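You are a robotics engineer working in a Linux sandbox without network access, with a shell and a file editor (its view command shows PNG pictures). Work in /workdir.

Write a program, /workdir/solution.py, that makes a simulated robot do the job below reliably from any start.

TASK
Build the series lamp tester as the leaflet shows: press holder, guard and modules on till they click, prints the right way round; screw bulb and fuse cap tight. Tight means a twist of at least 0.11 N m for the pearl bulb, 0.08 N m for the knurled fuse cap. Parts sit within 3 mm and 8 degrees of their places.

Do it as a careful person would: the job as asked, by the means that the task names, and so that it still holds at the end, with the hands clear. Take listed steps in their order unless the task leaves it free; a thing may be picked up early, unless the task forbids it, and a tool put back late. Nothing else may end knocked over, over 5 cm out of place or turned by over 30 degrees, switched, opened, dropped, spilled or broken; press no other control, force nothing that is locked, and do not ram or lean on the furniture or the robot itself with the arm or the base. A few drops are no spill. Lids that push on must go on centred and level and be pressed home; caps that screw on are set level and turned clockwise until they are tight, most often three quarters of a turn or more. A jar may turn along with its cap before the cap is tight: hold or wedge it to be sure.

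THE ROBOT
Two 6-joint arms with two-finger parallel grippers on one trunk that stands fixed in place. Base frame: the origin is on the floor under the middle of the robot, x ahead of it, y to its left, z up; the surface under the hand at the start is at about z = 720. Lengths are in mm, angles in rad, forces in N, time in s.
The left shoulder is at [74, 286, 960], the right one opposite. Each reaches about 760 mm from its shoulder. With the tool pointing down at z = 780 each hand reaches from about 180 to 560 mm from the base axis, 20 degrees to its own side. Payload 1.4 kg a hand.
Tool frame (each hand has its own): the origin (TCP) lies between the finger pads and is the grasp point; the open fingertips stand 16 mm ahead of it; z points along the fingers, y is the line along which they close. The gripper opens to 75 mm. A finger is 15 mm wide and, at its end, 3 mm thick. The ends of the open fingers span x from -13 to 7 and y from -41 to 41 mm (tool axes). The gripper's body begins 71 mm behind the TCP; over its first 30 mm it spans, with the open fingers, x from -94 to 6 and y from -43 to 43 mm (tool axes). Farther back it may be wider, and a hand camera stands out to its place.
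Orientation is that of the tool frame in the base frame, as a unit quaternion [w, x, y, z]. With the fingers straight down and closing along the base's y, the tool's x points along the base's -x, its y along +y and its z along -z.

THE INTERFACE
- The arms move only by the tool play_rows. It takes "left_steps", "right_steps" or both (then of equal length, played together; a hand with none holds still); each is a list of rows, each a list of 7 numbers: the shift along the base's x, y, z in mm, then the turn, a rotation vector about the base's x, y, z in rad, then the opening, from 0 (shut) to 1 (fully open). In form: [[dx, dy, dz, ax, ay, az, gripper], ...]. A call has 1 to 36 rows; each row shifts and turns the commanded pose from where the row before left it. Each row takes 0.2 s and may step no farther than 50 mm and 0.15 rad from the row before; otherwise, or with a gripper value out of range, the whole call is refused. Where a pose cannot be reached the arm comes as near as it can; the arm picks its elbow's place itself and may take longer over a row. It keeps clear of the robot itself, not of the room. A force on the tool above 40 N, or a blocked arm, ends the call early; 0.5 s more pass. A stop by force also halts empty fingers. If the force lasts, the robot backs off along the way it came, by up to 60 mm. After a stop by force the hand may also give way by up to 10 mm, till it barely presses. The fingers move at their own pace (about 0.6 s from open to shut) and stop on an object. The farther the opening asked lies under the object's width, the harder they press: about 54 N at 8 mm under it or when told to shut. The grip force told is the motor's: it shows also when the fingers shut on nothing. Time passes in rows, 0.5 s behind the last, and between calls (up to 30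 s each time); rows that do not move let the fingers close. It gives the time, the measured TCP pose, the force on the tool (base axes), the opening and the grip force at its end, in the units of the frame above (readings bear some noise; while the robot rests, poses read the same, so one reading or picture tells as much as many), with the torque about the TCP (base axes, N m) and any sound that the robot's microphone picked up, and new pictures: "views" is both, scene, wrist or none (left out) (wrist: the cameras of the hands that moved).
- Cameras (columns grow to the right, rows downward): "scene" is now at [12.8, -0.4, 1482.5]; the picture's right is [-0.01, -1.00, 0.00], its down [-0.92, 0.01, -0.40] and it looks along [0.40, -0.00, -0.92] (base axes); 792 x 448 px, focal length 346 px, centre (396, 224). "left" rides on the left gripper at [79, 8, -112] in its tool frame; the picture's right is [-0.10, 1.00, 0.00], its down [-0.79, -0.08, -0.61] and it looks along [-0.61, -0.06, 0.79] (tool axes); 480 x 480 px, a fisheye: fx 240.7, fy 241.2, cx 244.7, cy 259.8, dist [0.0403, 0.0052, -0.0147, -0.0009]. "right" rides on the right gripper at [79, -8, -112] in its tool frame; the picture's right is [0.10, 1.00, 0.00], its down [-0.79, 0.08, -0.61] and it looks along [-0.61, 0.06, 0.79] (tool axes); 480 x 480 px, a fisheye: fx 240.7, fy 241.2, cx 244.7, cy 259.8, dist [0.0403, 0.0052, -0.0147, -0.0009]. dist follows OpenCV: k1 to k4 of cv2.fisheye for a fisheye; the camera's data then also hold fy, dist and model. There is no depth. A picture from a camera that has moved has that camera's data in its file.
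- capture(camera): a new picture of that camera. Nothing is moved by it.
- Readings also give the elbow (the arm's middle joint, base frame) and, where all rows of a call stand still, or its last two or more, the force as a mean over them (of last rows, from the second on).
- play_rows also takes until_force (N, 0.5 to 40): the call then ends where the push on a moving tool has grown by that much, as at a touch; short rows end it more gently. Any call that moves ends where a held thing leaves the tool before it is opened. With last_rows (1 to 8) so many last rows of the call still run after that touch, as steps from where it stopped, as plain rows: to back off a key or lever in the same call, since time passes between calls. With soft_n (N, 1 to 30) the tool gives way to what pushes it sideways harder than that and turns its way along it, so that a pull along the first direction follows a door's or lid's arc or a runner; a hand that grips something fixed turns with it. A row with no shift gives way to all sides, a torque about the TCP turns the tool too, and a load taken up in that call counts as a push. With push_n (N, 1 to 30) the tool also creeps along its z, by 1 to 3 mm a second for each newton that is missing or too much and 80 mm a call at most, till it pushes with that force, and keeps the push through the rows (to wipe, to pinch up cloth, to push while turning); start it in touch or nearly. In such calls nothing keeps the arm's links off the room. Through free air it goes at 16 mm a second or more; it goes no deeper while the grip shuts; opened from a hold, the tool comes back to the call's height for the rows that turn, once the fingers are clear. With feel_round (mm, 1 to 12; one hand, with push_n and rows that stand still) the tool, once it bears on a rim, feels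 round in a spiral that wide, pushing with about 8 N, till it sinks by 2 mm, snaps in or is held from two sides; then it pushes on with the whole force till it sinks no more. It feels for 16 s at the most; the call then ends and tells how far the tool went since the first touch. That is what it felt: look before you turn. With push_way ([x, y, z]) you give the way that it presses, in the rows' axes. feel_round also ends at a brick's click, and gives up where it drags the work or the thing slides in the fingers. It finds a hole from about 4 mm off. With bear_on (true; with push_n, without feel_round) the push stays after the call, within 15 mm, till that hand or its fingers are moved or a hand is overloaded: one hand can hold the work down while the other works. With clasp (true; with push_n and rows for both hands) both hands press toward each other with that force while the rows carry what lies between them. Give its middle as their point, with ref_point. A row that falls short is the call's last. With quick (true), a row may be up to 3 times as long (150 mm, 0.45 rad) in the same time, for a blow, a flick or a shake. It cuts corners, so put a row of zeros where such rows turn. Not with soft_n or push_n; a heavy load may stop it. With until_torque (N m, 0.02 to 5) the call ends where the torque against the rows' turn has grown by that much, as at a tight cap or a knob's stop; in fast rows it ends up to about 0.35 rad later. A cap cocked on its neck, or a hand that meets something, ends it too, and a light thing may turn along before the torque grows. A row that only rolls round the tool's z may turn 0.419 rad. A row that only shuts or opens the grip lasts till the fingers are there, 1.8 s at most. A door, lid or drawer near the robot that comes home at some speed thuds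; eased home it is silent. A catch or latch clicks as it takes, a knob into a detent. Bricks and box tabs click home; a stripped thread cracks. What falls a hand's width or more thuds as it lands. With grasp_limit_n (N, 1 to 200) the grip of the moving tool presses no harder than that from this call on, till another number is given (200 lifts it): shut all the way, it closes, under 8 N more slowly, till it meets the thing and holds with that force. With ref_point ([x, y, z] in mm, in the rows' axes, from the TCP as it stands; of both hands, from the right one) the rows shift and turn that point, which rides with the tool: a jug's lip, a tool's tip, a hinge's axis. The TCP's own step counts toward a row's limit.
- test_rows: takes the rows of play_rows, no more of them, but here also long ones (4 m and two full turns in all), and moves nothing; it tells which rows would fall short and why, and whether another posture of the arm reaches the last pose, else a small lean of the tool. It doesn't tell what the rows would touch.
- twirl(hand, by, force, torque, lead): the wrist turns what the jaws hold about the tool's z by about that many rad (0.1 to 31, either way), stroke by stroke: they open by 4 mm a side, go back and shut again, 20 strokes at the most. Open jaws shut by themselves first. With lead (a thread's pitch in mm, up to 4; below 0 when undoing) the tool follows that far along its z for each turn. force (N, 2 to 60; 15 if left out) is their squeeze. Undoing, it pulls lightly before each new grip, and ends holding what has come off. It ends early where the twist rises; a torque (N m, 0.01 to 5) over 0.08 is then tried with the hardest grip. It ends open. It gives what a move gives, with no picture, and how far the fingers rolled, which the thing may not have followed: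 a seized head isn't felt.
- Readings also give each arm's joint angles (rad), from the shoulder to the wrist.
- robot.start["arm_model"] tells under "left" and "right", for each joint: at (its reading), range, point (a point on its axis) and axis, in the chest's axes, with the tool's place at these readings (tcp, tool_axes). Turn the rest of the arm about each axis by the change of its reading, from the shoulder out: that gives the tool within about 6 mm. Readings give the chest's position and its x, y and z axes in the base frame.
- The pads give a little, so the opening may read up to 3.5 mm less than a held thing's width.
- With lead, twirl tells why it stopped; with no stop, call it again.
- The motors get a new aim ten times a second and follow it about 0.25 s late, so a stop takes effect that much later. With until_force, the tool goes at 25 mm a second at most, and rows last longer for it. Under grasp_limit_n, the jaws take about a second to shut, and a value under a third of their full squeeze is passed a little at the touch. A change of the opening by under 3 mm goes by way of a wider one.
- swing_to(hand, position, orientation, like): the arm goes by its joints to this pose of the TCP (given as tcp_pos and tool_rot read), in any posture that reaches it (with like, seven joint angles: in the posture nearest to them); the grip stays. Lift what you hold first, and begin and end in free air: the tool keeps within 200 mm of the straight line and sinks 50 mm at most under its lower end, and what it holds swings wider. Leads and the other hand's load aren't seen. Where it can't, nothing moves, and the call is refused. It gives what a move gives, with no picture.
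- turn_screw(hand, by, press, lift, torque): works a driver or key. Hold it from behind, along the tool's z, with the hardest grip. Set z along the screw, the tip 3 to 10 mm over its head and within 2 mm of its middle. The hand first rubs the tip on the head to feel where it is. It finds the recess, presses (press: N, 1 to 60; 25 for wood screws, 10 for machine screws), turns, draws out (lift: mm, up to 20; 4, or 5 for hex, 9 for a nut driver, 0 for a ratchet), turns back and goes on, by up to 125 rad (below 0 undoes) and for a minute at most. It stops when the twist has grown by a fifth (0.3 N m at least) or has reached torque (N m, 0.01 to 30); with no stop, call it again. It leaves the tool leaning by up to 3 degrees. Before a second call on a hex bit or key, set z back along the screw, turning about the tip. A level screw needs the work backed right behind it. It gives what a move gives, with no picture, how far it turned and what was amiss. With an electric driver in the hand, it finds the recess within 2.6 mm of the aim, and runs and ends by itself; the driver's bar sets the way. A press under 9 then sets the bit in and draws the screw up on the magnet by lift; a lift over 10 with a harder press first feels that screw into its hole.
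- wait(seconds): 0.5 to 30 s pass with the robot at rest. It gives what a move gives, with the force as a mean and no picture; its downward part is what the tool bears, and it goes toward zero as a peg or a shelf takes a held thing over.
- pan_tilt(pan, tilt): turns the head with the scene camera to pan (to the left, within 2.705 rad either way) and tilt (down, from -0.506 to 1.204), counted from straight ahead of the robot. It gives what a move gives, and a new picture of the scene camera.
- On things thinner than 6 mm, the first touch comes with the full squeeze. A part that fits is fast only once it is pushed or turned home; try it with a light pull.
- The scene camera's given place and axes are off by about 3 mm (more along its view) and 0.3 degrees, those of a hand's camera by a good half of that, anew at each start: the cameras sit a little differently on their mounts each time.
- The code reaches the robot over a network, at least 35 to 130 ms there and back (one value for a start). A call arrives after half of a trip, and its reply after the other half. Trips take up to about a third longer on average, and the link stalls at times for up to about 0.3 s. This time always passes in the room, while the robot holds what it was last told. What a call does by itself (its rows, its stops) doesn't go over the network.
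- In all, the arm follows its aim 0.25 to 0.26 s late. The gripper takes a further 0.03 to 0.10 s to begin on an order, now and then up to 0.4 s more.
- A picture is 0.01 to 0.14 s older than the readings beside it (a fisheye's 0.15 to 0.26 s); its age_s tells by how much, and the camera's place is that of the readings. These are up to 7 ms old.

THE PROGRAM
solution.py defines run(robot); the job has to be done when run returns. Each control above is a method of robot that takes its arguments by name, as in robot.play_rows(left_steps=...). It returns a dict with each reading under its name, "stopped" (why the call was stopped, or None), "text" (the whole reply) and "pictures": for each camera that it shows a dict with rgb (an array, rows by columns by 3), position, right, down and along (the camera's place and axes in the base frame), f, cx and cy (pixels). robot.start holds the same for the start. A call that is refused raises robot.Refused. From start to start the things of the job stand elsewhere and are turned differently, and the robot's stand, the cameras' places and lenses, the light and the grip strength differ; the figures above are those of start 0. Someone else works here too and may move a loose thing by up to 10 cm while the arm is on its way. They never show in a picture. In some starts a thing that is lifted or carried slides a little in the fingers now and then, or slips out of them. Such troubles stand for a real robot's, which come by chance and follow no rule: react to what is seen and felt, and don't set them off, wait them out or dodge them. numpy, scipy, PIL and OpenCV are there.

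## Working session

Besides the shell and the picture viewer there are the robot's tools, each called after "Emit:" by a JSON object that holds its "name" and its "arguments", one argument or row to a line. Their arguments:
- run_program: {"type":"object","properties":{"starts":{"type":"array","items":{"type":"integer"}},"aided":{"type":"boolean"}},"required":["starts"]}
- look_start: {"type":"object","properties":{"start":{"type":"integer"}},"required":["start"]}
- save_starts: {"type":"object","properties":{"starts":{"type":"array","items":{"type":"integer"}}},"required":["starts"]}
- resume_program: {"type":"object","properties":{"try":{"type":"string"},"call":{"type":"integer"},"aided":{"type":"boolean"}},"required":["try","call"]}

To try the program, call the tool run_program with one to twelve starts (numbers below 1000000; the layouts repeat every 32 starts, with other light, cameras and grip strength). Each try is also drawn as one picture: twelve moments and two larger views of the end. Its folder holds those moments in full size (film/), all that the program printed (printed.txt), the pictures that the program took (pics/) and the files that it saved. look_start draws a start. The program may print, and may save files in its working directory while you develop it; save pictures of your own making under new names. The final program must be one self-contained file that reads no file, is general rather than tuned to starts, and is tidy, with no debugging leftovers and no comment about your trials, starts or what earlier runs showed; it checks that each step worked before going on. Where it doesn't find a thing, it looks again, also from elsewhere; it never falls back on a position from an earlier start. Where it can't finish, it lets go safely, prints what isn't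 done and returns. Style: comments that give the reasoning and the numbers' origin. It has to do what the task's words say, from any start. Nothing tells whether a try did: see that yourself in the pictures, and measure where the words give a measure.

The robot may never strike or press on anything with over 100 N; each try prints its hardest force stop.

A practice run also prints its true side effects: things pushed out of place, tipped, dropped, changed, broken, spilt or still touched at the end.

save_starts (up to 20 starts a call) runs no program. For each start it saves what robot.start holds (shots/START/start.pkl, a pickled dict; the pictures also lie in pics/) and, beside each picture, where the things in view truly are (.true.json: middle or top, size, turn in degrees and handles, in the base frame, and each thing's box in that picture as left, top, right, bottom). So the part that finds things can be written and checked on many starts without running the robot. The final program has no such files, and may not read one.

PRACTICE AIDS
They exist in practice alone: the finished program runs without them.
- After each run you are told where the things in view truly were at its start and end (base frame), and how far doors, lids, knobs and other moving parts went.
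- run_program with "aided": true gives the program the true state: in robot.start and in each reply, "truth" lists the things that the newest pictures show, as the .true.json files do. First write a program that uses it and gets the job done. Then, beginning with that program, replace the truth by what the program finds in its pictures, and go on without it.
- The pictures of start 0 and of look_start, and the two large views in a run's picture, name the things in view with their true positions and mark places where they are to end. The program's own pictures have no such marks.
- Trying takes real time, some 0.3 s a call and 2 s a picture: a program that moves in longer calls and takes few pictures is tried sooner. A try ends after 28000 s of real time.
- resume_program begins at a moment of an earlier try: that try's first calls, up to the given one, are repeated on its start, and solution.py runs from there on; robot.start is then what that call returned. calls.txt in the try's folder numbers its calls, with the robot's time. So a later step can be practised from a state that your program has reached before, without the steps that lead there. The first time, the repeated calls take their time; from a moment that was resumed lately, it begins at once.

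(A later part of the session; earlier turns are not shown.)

```bash
cd /workdir && cat src/p0_head.py src/p1_shapes.py src/p2_kit.py
```

```text
"""Builds the series lamp tester with two soft arms and their hand cameras.

The arms' readings are off by millimetres and degrees, while the parts fit with half a
millimetre of play.  So everything is measured in the hands' pictures, by fitting the edges of
simple solids, and a part is always measured against the case in one and the same picture.

Lengths are in mm, angles in rad; a pose is a 4 x 4 matrix in the base frame unless told otherwise.
"""
import copy
import itertools
from dataclasses import dataclass, field, replace
from functools import cached_property, lru_cache

import cv2
import numpy as np
from scipy import ndimage
from scipy.spatial.transform import Rotation


class Trouble(Exception):
    """A step did not go as planned; the job looks again and makes a new plan."""


# ---------------------------------------------------------------------------------- geometry

X, Y, Z = np.eye(3)
DOWN = np.diag([-1., 1, -1])        # the tool straight down, its camera on the robot's side


def rot(vector):
    return cv2.Rodrigues(np.asarray(vector, float))[0]


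def pose(place=(0, 0, 0), axes=np.eye(3)):
    T = np.eye(4)
    T[:3, :3], T[:3, 3] = axes, place
    return T


def turn(vector):
    return pose(axes=rot(vector))


def inv(T):
    return pose(-T[:3, :3].T @ T[:3, 3], T[:3, :3].T)


def carry(T, points):
    return np.asarray(points, float) @ T[:3, :3].T + T[:3, 3]


def up(T, height):
    return pose(Z * height) @ T


def gap(A, B):
    """The shift and the rotation vector that take pose B to pose A."""
    return np.r_[A[:3, 3] - B[:3, 3], Rotation.from_matrix(A[:3, :3] @ B[:3, :3].T).as_rotvec()]


def nudge(T, step):
    """Undoes gap: T shifted, and turned about its own origin."""
    return pose(T[:3, 3] + step[:3], rot(step[3:6]) @ T[:3, :3])


def yaw_of(T):
    return np.arctan2(T[1, 0], T[0, 0])


def upright(T):
    return T[2, 2] > .98


def unit(v):
    return v / (np.linalg.norm(v, axis=-1, keepdims=True) + 1e-12)


def tool(place, yaw=0., tilt=0.):
    """A tool pose whose fingers lean away from the robot by tilt."""
    return pose(place, rot(Z * yaw) @ rot(-Y * tilt) @ DOWN)


# -------------------------------------------------------------------------------- kinematics

# Taken from the robot's arm model.  With all joints at zero the upper arm stands upright, the
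# forearm is level and the tool points down.  Each link leads from one joint to the next.
SIDE = {'left': 1, 'right': -1}
JOINT_AXES = np.array([Z, Y, Y, Y, X, Z])
LINKS = np.array([[20, 0, 0], [0, 0, 264], [245, 0, 60], [0, 0, -74], [0, 0, 0], [-44, 0, -166.3]])
JOINT_LOW = np.array([-2.4, -1.5, -1.2, -3.0, -1.45, -1.98])
JOINT_HIGH = np.array([2.4, 2.0, 1.4, -0.07, 1.45, 1.98])


def shoulder(hand):
    return np.array([60., 300 * SIDE[hand], 960])


def chain(hand, joints):
    """The tool's pose, and each joint's place and axis."""
    place, axes, places, turns = shoulder(hand), np.eye(3), [], []
    for axis, link, angle in zip(JOINT_AXES, LINKS, joints):
        places.append(place)
        turns.append(axes @ axis)
        axes = axes @ rot(axis * angle)
        place = place + axes @ link
    return pose(place, axes @ DOWN), np.array(places), np.array(turns)


def forward(hand, joints):
    return chain(hand, joints)[0]


def jacobian(hand, joints):
    T, places, axes = chain(hand, joints)
    return np.vstack([np.cross(axes, T[:3, 3] - places).T, axes.T])


def inverse(hand, T):
    """The joints (elbow up) for a pose or an array of poses; NaN where it is out of reach."""
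    R = T[..., :3, :3] @ DOWN
    wrist = T[..., :3, 3] - R @ LINKS[5] - shoulder(hand)
    swing = np.arctan2(wrist[..., 1], wrist[..., 0])
    cos, sin = np.cos(swing)[..., None], np.sin(swing)[..., None]
    ahead, aside = cos * R[..., 0, :] + sin * R[..., 1, :], cos * R[..., 1, :] - sin * R[..., 0, :]
    pitch = np.arctan2(ahead[..., 2], R[..., 2, 2])
    out = np.hypot(wrist[..., 0], wrist[..., 1]) - LINKS[0, 0] - LINKS[3, 2] * np.sin(pitch)
    rise = wrist[..., 2] - LINKS[3, 2] * np.cos(pitch)
    upper, fore, span = LINKS[1, 2], np.linalg.norm(LINKS[2]), np.hypot(out, rise)
    with np.errstate(invalid='ignore'):
        lift = np.arccos((upper ** 2 + span ** 2 - fore ** 2) / (2 * upper * span))
        drop = np.arccos((fore ** 2 + span ** 2 - upper ** 2) / (2 * fore * span))
    lean = np.pi / 2 - np.arctan2(rise, out) - lift
    elbow = np.arctan2(LINKS[2, 2], LINKS[2, 0]) + lift + drop - np.pi / 2
    return np.stack([swing, lean, elbow, pitch - lean - elbow, np.arcsin(np.clip(-aside[..., 2], -1, 1)),
                     np.arctan2(aside[..., 0], aside[..., 1])], -1)


# ------------------------------------------------------------------------------------ shapes

@lru_cache(None)
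def outline(size, step):
    """Points round a circle (one size) or a rectangle (two), and their outward normals."""
    if len(size) == 1:
        count = max(12, int(np.pi * size[0] / step))
        angle = (np.arange(count) + .5) * 2 * np.pi / count
        normals = np.outer(np.cos(angle), X) + np.outer(np.sin(angle), Y)
        return normals * size[0] / 2, normals
    sides = []
    for out, along, (depth, length) in ((X, Y, size), (-X, Y, size), (Y, X, size[::-1]), (-Y, X, size[::-1])):
        reach = length / 2 - min(2, length / 4)                     # corners are blurred: keep off them
        row = np.outer(np.linspace(-reach, reach, max(2, int(length / step))), along)
        sides.append((row + out * depth / 2, 0 * row + out))
    return np.concatenate(sides, 1)


@dataclass
class Solid:
    """An upright box (two sizes) or cylinder (one size).  With no height it is a flat mark.

    rims tells which outlines show in pictures: t(op), b(ottom), s(ides); 'ball' makes it a ball.
    Its edges are rounded with the radius bevel.
    """
    size: tuple
    low: float
    high: float
    colour: str
    rims: str = 'tbs'
    bevel: float = 0.
    frame: np.ndarray = field(default_factory=pose)

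    def hull(self):
        """Points round the solid's top and bottom, whose convex hull it is."""
        ring = outline(self.size, self.size[0] / 6)[0]
        if len(self.size) == 2:
            ring = np.vstack([ring, [(i * self.size[0], j * self.size[1], 0) for i in (-.5, .5) for j in (-.5, .5)]])
        if self.rims == 'ball':
            rings = [ring * np.cos(a) + Z * (self.low + self.size[0] * (1 + np.sin(a)) / 2)
                     for a in np.linspace(-np.pi / 2, np.pi / 2, 9)]
        else:
            rings = [ring + Z * self.low, ring + Z * self.high]
        return carry(self.frame, np.vstack(rings))

    def distance(self, points):
        """About how far outside the solid the points lie; negative inside."""
        local = (points - self.frame[:3, 3]) @ self.frame[:3, :3]
        x, y, z = local[..., 0], local[..., 1], local[..., 2] - (self.low + self.high) / 2
        if self.rims == 'ball':
            return np.sqrt(x * x + y * y + z * z) - self.size[0] / 2
        beyond = [abs(z) - (self.high - self.low) / 2]
        beyond += [np.hypot(x, y) - self.size[0] / 2] if len(self.size) == 1 else [abs(x) - self.size[0] / 2, abs(y) - self.size[1] / 2]
        if self.bevel:
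            return np.sqrt(sum(np.maximum(b + self.bevel, 0) ** 2 for b in beyond)) - self.bevel
        return np.max(beyond, 0)

    def edges(self, eye, step):
        """The silhouette seen from eye: runs of points, each with its tangent and a direction out of the solid."""
        eye = carry(inv(self.frame), eye)
        size = tuple(length - 2 * self.bevel for length in self.size)       # the core that the bevel is wrapped round
        low, high, radius = self.low + self.bevel, self.high - self.bevel, size[0] / 2
        ring, normals = outline(size, step)
        found = []
        if self.rims == 'ball':
            middle = Z * (low + radius)
            toward, near = unit(eye - middle), radius / np.linalg.norm(eye - middle)
            across = unit(np.cross(toward, [0, 1, .01]))
            normals = normals[:, :2] @ [across, np.cross(toward, across)]
            found.append((middle + radius * (near * toward + np.sqrt(1 - near ** 2) * normals),
                          np.cross(toward, normals), normals))
        elif self.low == self.high:
            if eye[2] > high:
                found.append((ring + Z * high, np.cross(Z, normals), normals))
        else:
            facing = np.sum((eye - ring) * normals, 1) > 0
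            for rim, height, out in (('t', high, Z), ('b', low, -Z)):
                if rim in self.rims:
                    pick = facing != ((eye - Z * height) @ out > 0)
                    found.append((ring[pick] + Z * height, np.cross(Z, normals[pick]), normals[pick] + out))
            if 's' in self.rims:
                if len(size) == 1:
                    half = np.arccos(min(1, radius / np.hypot(*eye[:2])))
                    corners = [radius * rot(Z * side * half) @ unit(eye * [1, 1, 0]) for side in (-1, 1)]
                else:
                    a, b = size[0] / 2, size[1] / 2
                    corners = [np.array([i * a, j * b, 0]) for i in (-1, 1) for j in (-1, 1)
                               if (i * eye[0] > a) != (j * eye[1] > b)]
                heights = np.arange(low + 1, high - .9, step)
                found += [(corner + np.outer(heights, Z), Z, unit(corner)) for corner in corners]
        runs = []
        for points, tangents, outward in found:
            across = unit(np.cross(tangents, points - eye))
            across *= np.sign(np.sum(across * outward, -1, keepdims=True))
            run = np.stack(np.broadcast_arrays(points + self.bevel * across, tangents, across), 1) @ self.frame[:3, :3].T
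            run[:, 0] += self.frame[:3, 3]
            runs.append(run)
        return runs


def mark(size, place, colour, turned=(0, 0, 0)):
    return Solid(size, 0, 0, colour, frame=pose(place, rot(turned)))


def placed(shape, T):
    """A shape is a list of solids; this one stands at pose T."""
    return [replace(solid, frame=T @ solid.frame) for solid in shape]


def hull(shape):
    return np.vstack([solid.hull() for solid in shape])


def distance(shape, points):
    nearest = np.full(points.shape[:-1], np.inf)
    for solid in shape:
        if solid.high > solid.low:
            nearest = np.minimum(nearest, solid.distance(points))
    return nearest


def hidden(shape, points, eye):
    """Which points the shape hides from the eye.  The red guard is an open cage and hides none."""
    rays = points[..., None, :] + unit(eye - points)[..., None, :] * 1.5 * 1.21 ** np.arange(24)[:, None]
    return (distance([solid for solid in shape if solid.colour != 'red'], rays) < -.05).any(-1)


# ----------------------------------------------------------------------------------- the kit

# The kit's measures were taken from pictures of it.  A part's origin is the middle of its foot;
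# the case's is the middle of its panel.  Both have x pointing away from whoever reads the print.
TABLE = 720.
PANEL = 770.
PAD_TOP = {'left pad': 744., 'right pad': 736.}


@dataclass(eq=False)
class Part:
    name: str
    shape: list
    seat: tuple             # its foot in the case's frame, when it is home
    mouth: float            # how high over the seat its foot stays if it misses the way in
    play: float             # how far off centre the mouth still takes it
    holds: tuple            # for each place to hold it: how low the fingertips may go from above, how high
    #                         from below, and its width there (along its x and y, or the diameter)
    squeeze: float = 200    # grip force; 200 is all there is
    hole: tuple = ()        # its hole in the panel
    light: tuple = ()       # points of its print that are lighter than those opposite them
    press: tuple = ()       # where fingertips may press it on: the height, and by how much they open less than its width
    thread: tuple = ()      # pitch, turns to the stop, twist to stop at, grip force that slips at about twice that
    sunk: float = 0         # how deep it stands in a hole of its pad
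    over: float = 0         # how far it must come straight down to its mouth

    @property
    def round(self):
        return len(self.shape[0].size) == 1

    @property
    def middle(self):
        return Z * max(solid.high for solid in self.shape) / 2

    @property
    def symmetry(self):
        """The turns about its own axis that make no difference to it."""
        count = 24 if self.round else 1 if self.light else 2
        return np.array([turn(Z * 2 * np.pi * k / count) for k in range(count)])

    def rests(self):
        """The poses in which it can lie on a level surface with its middle over the origin; upright first."""
        points, found = hull(self.shape) - self.middle, {}
        tilts = np.radians(np.arange(0, 360, 2))
        for axis in (Y,) if self.round else (Y, X):
            heights = np.array([-carry(turn(axis * tilt), points)[:, 2].min() for tilt in tilts])
            stable = heights == ndimage.minimum_filter(heights, 15, mode='wrap')
            stable[0] = True
            for tilt, height in zip(tilts[stable], heights[stable]):
                if tilt <= np.pi or not self.round:
                    T = pose(Z * height) @ turn(axis * tilt) @ pose(-self.middle)
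                    found.setdefault(tuple(T[2, :3].round(1)), T)
        return list(found.values())


PARTS = [
    Part('voltmeter',
         [Solid((29.6, 43.9), 0, 22, 'dark', 'bs'), Solid((36, 50), 22, 32.4, 'dark'),
          mark((25, 45.6), (1.9, 0, 34), 'print')],
         seat=(30, -22, -22), mouth=22, play=1.0, holds=((23.5, 31, (36, 50)),), hole=(31, 45),
         light=((12, 12, 34), (12.5, 0, 34), (12, -12, 34), (-.7, 13.7, 34)), press=(33, 10)),
    Part('switch',
         [Solid((26.4, 20.9), 0, 22, 'dark', 'bs'), Solid((32, 26), 22, 30.4, 'dark'),
          mark((21.7, 16.3), (-.4, 0, 33.7), 'green')],
         seat=(-33, 2, -22), mouth=22, play=1.0, holds=((23.5, 30, (32, 26)),), hole=(28, 22),
         light=((-6.8, 3, 33.7), (-6.8, -3, 33.7), (6, 0, 33.7), (7.5, 0, 33.7)), press=(30.4, 6)),
    Part('outlet',
         [Solid((22.4, 44), 0, 22, 'dark', 'bs'), Solid((28.6, 49.4), 22.4, 30.4, 'white'),
          mark((6.3, 7.1), (0, 8.3, 30.6), 'dark'), mark((6.3, 7.1), (0, -8.3, 30.6), 'dark')],
         seat=(-33, -66, -22), mouth=22, play=1.0, holds=((23.5, 29, (29, 50)),), hole=(24, 45), press=(30.4, 10)),
    Part('fuse',
         [Solid((6,), 0, 32, 'beige')],
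         seat=(33, -88, -12), mouth=22, play=.8, holds=((23, 30, (6,)),), sunk=13),
    Part('fuse cap',
         [Solid((16.4,), 0, 5.1, 'dark', 'bs'), Solid((21.6,), 5.1, 20, 'dark', 'bs'),
          Solid((19.5,), 20, 21.5, 'dark', 't')],
         seat=(33, -88, 4), mouth=16, play=1.3, holds=((8, 19, (22,)),), thread=(1.6, 3, .13, 28)),
    Part('lamp holder',
         [Solid((34,), 0, 18, 'white', 'bs'), Solid((57.6,), 18.2, 23.4, 'white', 'tb'),
          Solid((48.6,), 23.4, 31, 'white', 'ts'), Solid((40,), 31, 58, 'white', 'ts'),
          mark((27.7,), (0, 0, 58), 'brass')],
         seat=(12, 68, -18), mouth=18, play=1.1, holds=((39, 52, (40,)), (14, 28, (57.6,))), hole=(35,),
         press=(58, 9)),
    Part('bulb',
         [Solid((26.5,), 1.7, 20, 'metal', 'bs'), Solid((10,), 0, 1.7, 'metal', ''), Solid((33,), 27, 40, 'white', ''),
          Solid((44,), 30, 74, 'white', 'ball')],
         seat=(12, 68, 16), mouth=24, play=1.3, holds=((42, 62, (44,)),), squeeze=20, thread=(3.6, 2.5, .17, 14)),
    Part('guard',
         [Solid((54.6,), 0, 10, 'red', 'bs'), Solid((54.6,), 42.9, 51, 'red', 'bs'),
          Solid((54.6,), 75.8, 88.7, 'red'), mark((15.7,), (0, 0, 101), 'red')],
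         seat=(12, 68, 5), mouth=8, play=1.2, holds=((73, 52, (54,)),), squeeze=35, press=(101, 46), over=78),
]

CASE = [Solid((130, 230), -24, 0, 'cream', 't'), Solid((126, 226), TABLE - PANEL, -24, 'dark', ''),
        mark((130, 230), (0, 0, 0), 'cream')]
FUSE_TUBE = Solid((12.7,), 1, 10, 'dark', 'ts', frame=pose((33, -88, 0)))
PAD = [Solid((184, 164), -24, 0, 'pink', ''), mark((181, 161), (0, 0, 0), 'pink')]
# An A3 card that leans back; its origin is the middle of its lower edge.
LEAFLET = [Solid((297, 420), -120, 0, 'white', '', frame=turn(-Y * 1.1) @ pose(X * 148.5)),
           Solid((297, 420), 0, 0, 'white', '', frame=turn(-Y * 1.1) @ pose(X * 148.5))]
```

```bash
cd /workdir && cat src/p3_see.py src/p4_rig.py src/p5_bench.py
```

```text
# ---------------------------------------------------------------------------------- pictures

# Where a colour meets its surroundings, this mix of red, green and blue falls from inside to
# outside.  The other colours may be lighter or darker than what is behind them.
TONES = {'dark': (-1 / 3, -1 / 3, -1 / 3), 'print': (1 / 3, 1 / 3, 1 / 3), 'red': (1, -.6, -.4),
         'pink': (1, -.8, -.2), 'green': (-.5, 1, -.2), 'brass': (0, -.3, -.7)}
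# A finger's corners in the tool's frame, y counted from its pad.
FINGER = np.array([(7, 0, 16), (7, 3, 16), (-4, 0, 16), (-4, 3, 16), (8, 24, -52),
                   (12, 24, -72), (12, 0, -72), (-62, 0, -72), (-62, 20, -72)], float)


def mount(hand):
    """The hand camera's pose in the tool's frame, as the robot gives it."""
    side = SIDE[hand]
    axes = [[-.0975 * side, -.7871, -.609], [.9952, -.0771 * side, -.0597 * side], [0, -.612, .7908]]
    return pose((79.2, 7.7 * side, -112.3), Rotation.from_matrix(axes).as_matrix())


def sample(image, pixels, how=cv2.INTER_LINEAR):
    flat = pixels.reshape(-1, 2).astype(np.float32)
    grid = np.pad(flat, ((0, 1024 - len(flat) % 1024), (0, 0))).reshape(-1, 1024, 2)    # remap wants rows
    found = cv2.remap(image, grid, None, how).reshape((-1,) + image.shape[2:])
    return found[:len(flat)].reshape(pixels.shape[:-1] + image.shape[2:])


def spread(image, size):
    return cv2.dilate(image.astype(np.float32), np.ones((size, size), np.uint8))


class View:
    """A picture of a hand's fisheye, with the joint readings at which it was taken."""

    def __init__(self, picture, hand, joints, opening, rig):
        self.lens, self.hand, self.joints = picture, hand, joints
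        self.rgb = cv2.GaussianBlur(picture['rgb'].astype(np.float32), (0, 0), .6)
        self.camera = rig.camera(hand, joints)
        self.free = np.zeros(self.rgb.shape[:2], np.uint8)          # 1 where the room shows
        cv2.circle(self.free, (int(picture['cx']), int(picture['cy'])), 262, 1, -1)     # the lens's circle
        self.free[:3] = self.free[:, :3] = self.free[:, -3:] = 0
        self.free[326:, 68:422] = 0                                 # the gripper's body
        for side in (-1, 1):
            finger = carry(self.camera @ inv(rig.mount(hand)), (FINGER + Y * opening / 2) * [1, side, 1])
            self.free[self.silhouette(finger, 2)] = 0

    @cached_property
    def shades(self):
        """Logarithms of lightness, of red over green, and of blue over green."""
        red, green, blue = cv2.split(np.log(self.rgb + 6))
        return np.dstack([(red + green + blue) / 3, red - green, blue - green])

    def colours(self, table):
        """Masks of the kit's colours.  They are judged against the table's shade, which cancels the camera's cast."""
        light, red, blue = cv2.split(self.shades - table)
        pale, dark = (light > -.6) & (red < .3), (light < -.4) & (abs(red) < .35)
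        masks = {'dark': dark, 'white': pale, 'metal': red < .3, 'print': pale, 'red': red > .55,
                 'green': (red < -.1) | (light > 0), 'brass': dark | (blue < -.2), 'beige': (blue < .03) | dark,
                 'pink': (red > .25) & (red < .6) & (blue > -.02), 'cream': (red - blue > .12) & pale}
        return {name: spread(mask, 3).astype(np.uint8) for name, mask in masks.items()}

    @cached_property
    def strokes(self):
        """For eight directions of the normal: how well an edge like that passes by each pixel."""
        tones = (800 * np.log(self.rgb + 20)).astype(np.float32)
        slopes = [cv2.Sobel(tones, cv2.CV_32F, *order, scale=1 / 8) for order in ((1, 0), (0, 1))]
        strongest = np.hypot(*slopes).argmax(2)[..., None]
        dx, dy = (np.take_along_axis(slope, strongest, 2)[..., 0] for slope in slopes)
        # An edge rises by 3 % a pixel somewhere; grain stays under half of that.
        edge = (cv2.Canny(dx.astype(np.int16), dy.astype(np.int16), 14, 26, L2gradient=True) > 0) * self.free
        return np.array([cv2.GaussianBlur(spread(edge * np.cos(np.arctan2(dy, dx) - k * np.pi / 8) ** 4, 3), (0, 0), .7)
                         for k in range(8)])

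    @cached_property
    def busy(self):
        """Where edges lie so close together that no bare surface shows between them."""
        return cv2.morphologyEx((self.strokes.max(0) > .5).astype(np.uint8), cv2.MORPH_CLOSE, np.ones((19, 19), np.uint8))

    def project(self, points):
        local, lens = carry(inv(self.camera), points), self.lens
        radius = np.hypot(local[..., 0], local[..., 1]) + 1e-9
        angle = np.arctan2(radius, local[..., 2])
        bent = angle * np.polyval(np.r_[lens['dist'][::-1], 1], np.minimum(angle ** 2, 2))
        return local[..., :2] * (bent / radius)[..., None] * [lens['f'], lens['fy']] + [lens['cx'], lens['cy']]

    def sees(self, pixels):
        return sample(self.free, pixels, cv2.INTER_NEAREST) > 0

    def silhouette(self, points, margin=0):
        mask = np.zeros_like(self.free)
        cv2.fillConvexPoly(mask, cv2.convexHull(np.round(self.project(points)).astype(np.int32)), 1)
        return spread(mask, 2 * margin + 1) > 0

    def without(self, shape, margin=3):
        """The same picture with this shape masked out."""
        view = copy.copy(self)
        for solid in shape:
            if solid.high > solid.low:
                view.free = view.free * ~self.silhouette(solid.hull(), margin)
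        return view

    def edges(self, shape, T, scenery=(), spacing=3.):
        """The shape's edge points in sight: places, pixels, outward normals there, and colours."""
        eye = carry(inv(T), self.camera[:3, 3])
        step = round(spacing * np.linalg.norm(eye) / self.lens['f'], 1)
        runs = [(run, solid.colour) for solid in shape for run in solid.edges(eye, step)]
        edges = np.concatenate([run for run, _ in runs] + [np.zeros((0, 3, 3))])
        colours = np.array([colour for run, colour in runs for _ in run])
        points = carry(T, edges[:, 0])
        pixels = self.project(points)
        along, out = (self.project(carry(T, edges[:, 0] + .1 * edges[:, k])) - pixels for k in (1, 2))
        normals = unit(along[:, ::-1] * [-1, 1])
        normals *= np.sign(np.sum(normals * out, 1))[:, None]
        keep = ~hidden(shape, edges[:, 0], eye) & ~hidden(scenery, points, self.camera[:3, 3])
        return points[keep], pixels[keep], normals[keep], colours[keep]

    def nearest_edges(self, pixels, normals, tones, reach):
        """For each point: how far along its normal the picture's edge lies, and its strength."""
        steps = np.arange(-reach - 1.5, reach + 1.51, .5)
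        line = pixels[:, None] + normals[:, None] * steps[:, None]
        along = normals[:, None, ::-1] * [-1, 1]
        profile = sum(sample(self.rgb, line + k * along) for k in (-1, 0, 1)) / 3
        fall = profile[:, :-4] - profile[:, 4:]
        fall = np.where(tones.any(1)[:, None], np.sum(fall * tones[:, None], 2), np.linalg.norm(fall, axis=2) / 1.7)
        before, here, after, steps = fall[:, :-2], fall[:, 1:-1], fall[:, 2:], steps[3:-3]
        peak = (here >= before) & (here > after) & (here > 0) & self.sees(line[:, 3:-3])
        merit = np.where(peak, np.sqrt(abs(here)) * np.exp(-.5 * (steps / reach) ** 2), 0)
        best = np.arange(len(pixels)), merit.argmax(1)
        a, b, c = before[best], here[best], after[best]
        return steps[best[1]] + .25 * (a - c) / np.minimum(a - 2 * b + c, -1e-6), np.where(merit[best] > 0, b, 0)


@dataclass
class Fit:
    pose: np.ndarray
    score: float = 0.       # the share of the shape's edge points that lie on an edge of the picture
    count: int = 0
    cov: np.ndarray = None


def doubt(sigmas, axes=np.eye(3)):
    """The covariance of a pose whose shifts and turns along these axes have such deviations."""
    both = np.kron(np.eye(2), axes)
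    return both @ np.diag(np.square(sigmas)) @ both.T


def fit(view, shape, guess, cov, reaches=(6, 4, 3, 2, 2), start=None, scenery=(), spacing=3):
    """Moves the shape from guess, as far as cov makes likely, till its edges lie on the picture's.

    A seventh unknown tells by how many pixels blur makes light things seem to grow.
    """
    T, bloom = guess if start is None else start, 0.
    prior = np.diag(np.r_[np.zeros(6), .3 ** -2])
    prior[:6, :6] = np.linalg.inv(cov)
    for reach in reaches:
        found = view.edges(shape, T, scenery, spacing)
        points, pixels, normals, colours = (values[view.sees(found[1])] for values in found)
        if len(points) < 8:
            return Fit(T)
        tones = np.array([TONES.get(colour, (0, 0, 0)) for colour in colours])
        offsets, strength = view.nearest_edges(pixels, normals, tones, reach)
        slope = np.stack([np.sum((view.project(points + .1 * axis) - pixels) * normals, 1) / .1 for axis in (X, Y, Z)], 1)
        J = np.c_[slope, np.cross(points - T[:3, 3], slope), (colours == 'print') * 1. - (colours == 'dark')]
        offsets -= J[:, 6] * bloom
        step, strayed = np.zeros(7), np.r_[gap(T, guess), bloom]
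        for scale in np.geomspace(reach, max(.6, reach / 5), 6):        # outliers count less and less
            weights = np.clip(strength / 10, 0, 1) * (strength > 2) / (1 + ((offsets - J @ step) / scale) ** 2) ** 2 / .7 ** 2
            normal = J.T @ (J * weights[:, None]) + prior
            step = np.linalg.solve(normal, J.T @ (weights * offsets) - prior @ strayed)
        T, bloom = nudge(T, step), bloom + step[6]
    on_edge = (abs(offsets - J @ step) < 1) & (strength > 3)
    return Fit(T, on_edge.mean(), len(points), np.linalg.inv(normal)[:6, :6])


def best_fit(view, shape, guess, cov, starts, scenery=(), spacing=3):
    """A fit from the most promising of several starting poses."""
    rough = max((fit(view, shape, guess, cov, (9, 6, 3), start, scenery, spacing) for start in starts),
                key=lambda found: found.score * min(found.count, 20))
    return fit(view, shape, guess, cov, (3, 2, 2), rough.pose, scenery)


def grid(xs, ys, z=0.):
    return np.stack(np.meshgrid(xs, ys, [z], indexing='ij'), -1)[:, :, 0].astype(float)


# ------------------------------------------------------------------------------- calibration

LANDMARKS = ('case', 'left pad', 'right pad', 'leaflet')


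class Rig:
    """A Kalman filter over all that is unknown but steady.

    For each arm it holds six joint offsets and the camera's shift on its mount; for each
    landmark its place and yaw.  Every picture of a landmark ties them together.
    """

    def __init__(self):
        self.state = np.zeros(18 + 4 * len(LANDMARKS))
        self.cov = np.eye(len(self.state)) * 1.6 ** 2               # the mounts' stated error
        for hand in SIDE:
            # The readings are off by degrees but only by millimetres, so the offsets largely cancel.
            known = np.eye(6) / .045 ** 2
            for x, y, z in ((400, 0, 800), (400, 300, 800), (280, 200, 950)):
                J = jacobian(hand, inverse(hand, tool((x, y * SIDE[hand], z), 0, .3)))[:3]
                known += J.T @ J / 7. ** 2
            span = self.span(hand)[:6]
            self.cov[np.ix_(span, span)] = np.linalg.inv(known)

    @staticmethod
    def span(name):
        if name in SIDE:
            return np.arange(9) + 9 * list(SIDE).index(name)
        return np.arange(4) + 18 + 4 * LANDMARKS.index(name)

    def offsets(self, hand):
        return self.state[self.span(hand)[:6]]

    def mount(self, hand):
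        return mount(hand) @ pose(self.state[self.span(hand)[6:]])

    def camera(self, hand, joints):
        return forward(hand, joints + self.offsets(hand)) @ self.mount(hand)

    def landmark(self, name):
        *place, yaw = self.state[self.span(name)]
        return pose(place, rot(Z * yaw))

    def put(self, name, T):
        """Forgets what was known of a landmark and takes T for a rough guess."""
        span = self.span(name)
        self.state[span] = *T[:3, 3], yaw_of(T)
        self.cov[span] = self.cov[:, span] = 0
        self.cov[span, span] = np.square([20, 20, .3, .1])

    def age(self, hand):
        """Allows for change since the last picture: the arm sags by its posture, and the loose case creeps."""
        for span, sigmas in ((self.span(hand)[:6], .001), (self.span('case'), [.4, .4, 0, .002])):
            self.cov[span, span] += np.square(sigmas)

    def linearise(self, view, name, seen):
        """How far the landmark as seen from the camera lies from its place, and the slope of that."""
        def miss(change):
            rig = copy.copy(self)
            rig.state = self.state + change
            return gap(rig.camera(view.hand, view.joints) @ seen, rig.landmark(name))
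        error, slope = miss(0), np.zeros((6, len(self.state)))
        for k in np.r_[self.span(view.hand), self.span(name)]:
            slope[:, k] = (miss(1e-4 * np.eye(len(self.state))[k]) - error) / 1e-4
        return error, slope

    def expect(self, view, name):
        """The covariance of where this view shows the landmark."""
        slope = self.linearise(view, name, inv(view.camera) @ self.landmark(name))[1]
        return slope @ self.cov @ slope.T + doubt([1.5, 1.5, 1.5, .005, .005, .006])

    def learn(self, view, name, found):
        # The gears have play; a pad's bevelled edges are less sure still.
        noise = found.cov + doubt([.7, .7, .7, .002, .002, .004]) * (1 if name == 'case' else 5)
        seen, before = inv(view.camera) @ found.pose, self.state
        for _ in range(3):
            error, slope = self.linearise(view, name, seen)
            gain = self.cov @ slope.T @ np.linalg.inv(slope @ self.cov @ slope.T + noise)
            self.state = before - gain @ (error + slope @ (before - self.state))
        self.cov = self.cov - gain @ slope @ self.cov
        view.camera = self.camera(view.hand, view.joints)


# --------------------------------------------------------------------------------- the bench

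class Bench:
    """What is known of the things on the table, and the ways of finding them in pictures."""

    def __init__(self):
        self.rig = Rig()
        self.table_shade = {}       # for each hand's camera
        self.found = []             # the landmarks that have been seen
        self.fitted = []            # the parts that are in the case
        self.loose = {}             # the poses of those that stand or lie about
        self.let_down = []          # (part, place) where a close look did not find it

    def shape(self, landmark):
        if landmark != 'case':
            return LEAFLET if landmark == 'leaflet' else PAD
        shape = CASE + [FUSE_TUBE]
        for part in PARTS:
            if part in self.fitted:
                shape += placed(part.shape, pose(part.seat))
            elif part.hole:
                shape.append(mark(part.hole, part.seat[:2] + (0,), 'dark'))
        return shape

    def fixtures(self, but=None):
        return [solid for name in self.found if name != but for solid in placed(self.shape(name), self.rig.landmark(name))]

    def parts(self, but=None):
        return [solid for part, T in self.loose.items() if part is not but for solid in placed(part.shape, T)]

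    def seat(self, part):
        return self.rig.landmark('case') @ pose(part.seat)

    def over_seat(self, part):
        """How high the part stands over its seat; infinite if it is elsewhere."""
        offset = gap(self.loose[part], self.seat(part))[:3] if part in self.loose else np.full(3, np.inf)
        return offset[2] if np.hypot(*offset[:2]) < 5 else np.inf

    def entered(self, part):
        return self.over_seat(part) < part.mouth - 3

    def floor(self, points):
        """The height of the table, pad or panel under each point."""
        height = np.full(points.shape[:-1], TABLE)
        for name in set(self.found) - {'leaflet'}:
            T = self.rig.landmark(name)
            height[self.shape(name)[0].distance(carry(inv(T), points) * [1, 1, 0] - Z) < 0] = T[2, 3]
        return height

    def sight(self, view, name, least=.4):
        """Fits a landmark near where it is expected, if at least that share of it is in sight."""
        view.camera = self.rig.camera(view.hand, view.joints)
        shape, guess, cov = self.shape(name), self.rig.landmark(name), self.rig.expect(view, name)
        view = view.without(self.parts() + (self.fixtures(but=name) if name == 'leaflet' else []))
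        scenery = self.fixtures(but=name) if 'pad' in name else ()
        if view.sees(view.edges(shape, guess, scenery)[1]).sum() < least * len(view.edges(shape, guess)[1]) + 20:
            return Fit(guess)
        shifts = [np.arange(-n, n + 1) * 16 for n in np.minimum(np.sqrt(np.diag(cov)[:2]) // 7, 2)]
        return best_fit(view, shape, guess, cov, [pose(shift) @ guess for shift in grid(*shifts).reshape(-1, 3)], scenery, 7)

    def track(self, view, name, least=.4):
        """Learns from the landmark if the view shows it where it is expected.  Returns its pose in that view, or None."""
        found = self.sight(view, name, least)
        if found.score < .75:
            return None
        seen = inv(view.camera) @ found.pose
        self.rig.learn(view, name, found)
        return view.camera @ seen

    def rough_place(self, views, masks, name, places, yaws):
        """The pose at which the landmark's face best covers the masks, with a margin round it that doesn't."""
        def votes(points):
            pixels = [view.project(points) for view in views]
            # A miss weighs three hits, or poses that put more of it in sight would win.
            return sum(view.sees(p) * (4. * sample(mask, p, cv2.INTER_NEAREST) - 3) for view, mask, p in zip(views, masks, pixels))
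        face = self.shape(name)[0]
        inside = carry(face.frame, grid(*(np.linspace(-.45, .45, 6) * size for size in face.size)).reshape(-1, 3))
        margin = carry(face.frame, outline(tuple(np.add(face.size, 36)), sum(face.size) / 14)[0])
        places = places[votes(places + inside.mean(0)) > 0]
        if not len(places):
            return None
        merits = np.array([votes(places[:, None] + carry(turn(Z * yaw), inside)).mean(1)
                           - votes(places[:, None] + carry(turn(Z * yaw), margin)).mean(1) for yaw in yaws])
        yaw, place = np.unravel_index(merits.argmax(), merits.shape)
        return pose(places[place], rot(Z * yaws[yaw]))

    def find_landmarks(self, views):
        """Finds the case, the pads beside it and the leaflet behind it, and calibrates the arms on them."""
        for hand in set(SIDE) - set(self.table_shade):
            pixels = [(view, view.project(grid(range(250, 700, 10), range(-480, 481, 10), TABLE)))
                      for view in views if view.hand == hand]
            self.table_shade[hand] = np.median(np.vstack([sample(view.shades, p)[view.sees(p)] for view, p in pixels]), 0)
        self.found = []
        for name in LANDMARKS:
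            x, y, _ = self.rig.landmark('case')[:3, 3]
            xs, ys, height, yaws = {
                'case': ((330, 720), (-350, 350), PANEL, range(-45, 46, 5)),
                'left pad': ((280, 720), (y + 150, 600), PAD_TOP['left pad'], range(-85, 91, 7)),
                'right pad': ((280, 720), (-600, y - 150), PAD_TOP['right pad'], range(-85, 91, 7)),
                'leaflet': ((x + 70, x + 350), (y - 300, y + 300), TABLE, range(-24, 25, 4))}[name]
            if name == 'leaflet':           # it has the wall's colour, but is full of drawings
                masks = [view.busy for view in views]
                open_views = [view.without(self.fixtures()) for view in views]
            else:
                masks = [view.colours(self.table_shade[view.hand])[self.shape(name)[0].colour] for view in views]
                open_views = views
            places = grid(np.arange(*xs, 12), np.arange(*ys, 12), height).reshape(-1, 3)
            T = self.rough_place(open_views, masks, name, places, np.radians(yaws))
            if T is None:
                continue
            self.rig.put(name, T)
            if name == 'leaflet':           # it is only kept clear of, so its best picture will do
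                found, view = max(((self.sight(view, name), view) for view in views), key=lambda pair: pair[0].score)
                if found.score > .6:
                    self.rig.learn(view, name, found)
                self.found.append(name)
                continue
            # The fullest views come first; the others get a second turn once those have narrowed things down.
            waiting = sorted(views, key=lambda view: -view.sees(view.edges(self.shape(name), T)[1]).sum())
            for least in (.6, .35):
                waiting = [view for view in waiting if self.track(view, name, least) is None]
            if len(waiting) < len(views):
                self.found.append(name)
            for view in views:
                view.camera = self.rig.camera(view.hand, view.joints)

    def bare(self, view, tumbled):
        """The view with all masked out that known things account for, but for the tops that a part may be on."""
        view = view.without(self.parts(), 6)
        for name in self.found:
            shape = placed(self.shape(name), self.rig.landmark(name))
            keep = np.zeros_like(view.free, bool)
            if 'pad' in name or (name == 'case' and tumbled):
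                keep = view.silhouette(carry(shape[0].frame, outline(tuple(np.subtract(shape[0].size, 14)), 10)[0]))
            view.free = view.free * (keep | ~view.silhouette(hull(shape[:2]), 7))
        return view

    def spots(self, views, colours, colour):
        """Places 30 mm apart at which all views show something unknown of this colour."""
        points = grid(np.arange(210, 750, 3), np.arange(-570, 570, 3))
        points[..., 2] = self.floor(points)
        seen = filled = 0
        for view, masks in zip(views, colours):
            pixels = view.project(points + 6 * Z)
            clear = view.sees(pixels) & (np.linalg.norm(points - view.camera[:3, 3], axis=-1) < 480)
            seen += clear
            filled += clear * sample(spread(view.busy * masks[colour], 5), pixels, cv2.INTER_NEAREST)
        active = filled > .7 * seen
        tiles, counts = np.unique(np.c_[np.argwhere(active) // 10, points[active][:, 2]], axis=0, return_counts=True)
        return [np.r_[points[int(i) * 10, int(j) * 10, :2] + 13.5, z] for i, j, z in tiles[counts > 2]]

    def match(self, views, colours, part, T, scenery):
        """Slides the part's edges about pose T.  Returns the best share of them that finds edges and colours, and where."""
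        shifts = grid(*[np.arange(-21, 22, 3)] * 2)
        middle, total, weight = carry(T, part.middle), 0, 0
        for view, masks in zip(views, colours):
            _, pixels, normals, names = view.edges(part.shape, T, scenery)
            width = view.free.shape[1]
            slide = (view.project(middle + shifts) - view.project(middle)).round().astype(int)[..., None, :] @ [1, width]
            on, inside = (slide + p.round().astype(int) @ [1, width] for p in (pixels, pixels - 1.5 * normals))
            way = np.round(np.arctan2(normals[:, 1], normals[:, 0]) * 8 / np.pi).astype(int) % 8
            free = view.free.take(on, mode='clip')
            hits = view.strokes.take(on + way * view.free.size, mode='clip') * free
            for name in set(names):
                hits[..., names == name] *= masks[name].take(inside[..., names == name], mode='clip')
            total += hits.sum(-1) / (len(pixels) + 1)
            weight += free.sum(-1) / (len(pixels) + 1)
        merit = total / (weight + .25)
        best = np.unravel_index(merit.argmax(), merit.shape)
        return merit[best], pose(shifts[best]) @ T

    def search(self, views, part, tumbled=False, near=Z, reach=np.inf):
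        """Looks for the part within reach of a place.  Returns how sure the best find is (0 to 1), and its pose."""
        self.loose.pop(part, None)
        colours = {view: view.colours(self.table_shade[view.hand]) for view in views}
        rough = []
        for spot in self.spots([self.bare(view, tumbled) for view in views], colours.values(), part.shape[0].colour):
            if np.linalg.norm((spot - near)[:2]) > reach:
                continue
            scenery = [solid for solid in self.fixtures() + self.parts() if solid.distance(spot) < 80]
            nearest = [view for view in views if view.sees(view.project(spot + 15 * Z))
                       and not hidden(scenery, spot + 15 * Z, view.camera[:3, 3])]
            nearest = sorted(nearest, key=lambda view: np.linalg.norm(view.camera[:3, 3] - spot))[:3]
            rests = part.rests() if tumbled else [] if part.sunk else part.rests()[:1]
            if part.sunk and TABLE + 5 < spot[2] < PANEL - 5:
                rests = rests + [pose(-Z * part.sunk)]
            for rest in rests if nearest else ():
                for yaw in np.radians(np.arange(0, 360 / (len(part.symmetry) if abs(rest[2, 2]) > .99 else 1), 15)):
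                    T = pose(spot) @ turn(Z * yaw) @ rest
                    rough.append(self.match(nearest, [colours[view] for view in nearest], part, T, scenery) + (nearest, scenery))
        finds, tried = [(0, None)], []
        for merit, T, nearest, scenery in sorted(rough, key=lambda entry: -entry[0]):
            if len(tried) == 8:
                break
            if distance(scenery, carry(T, part.middle)) < -1 or any(np.all(abs(gap(T, other)) < [8, 8, 8, .4, .4, .4]) for other in tried):
                continue
            tried.append(T)
            cov = doubt([4, 4, 4, .15, .15, .15] if tumbled else [4, 4, 2, .01, .01, .15])      # a fallen part may lean on something
            fits = [fit(view, part.shape, T, cov, (5, 4, 3, 2), scenery=scenery, spacing=2) for view in nearest]
            sure = merit * sum(found.score * found.count for found in fits) / (sum(found.count for found in fits) + 10)
            sure *= .6 ** sum(other is part and np.linalg.norm(place - T[:3, 3]) < 15 for other, place in self.let_down)
            finds.append((sure, max(fits, key=lambda found: found.score * found.count).pose))
        return max(finds, key=lambda find: find[0])

    def contrast(self, view, part, T):
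        """By how much the part's print at pose T is lighter where it should be than opposite there."""
        pixels = view.project(carry(T, np.array(part.light) * np.array([[[1, 1, 1]], [[-1, -1, 1]]])))
        light, dark = sample(view.shades, pixels)[..., 0]
        return np.mean((light - dark) * view.sees(pixels).all(0))

    def turn_right(self, view, part, T):
        """The upright part's pose, turned half round if its print says so."""
        poses = [fit(view, part.shape, T @ turn(Z * yaw), doubt([2, 2, 2, .01, .01, .05]), (3, 2, 2)).pose for yaw in (0, np.pi)]
        return max(poses, key=lambda T: self.contrast(view, part, T))
```

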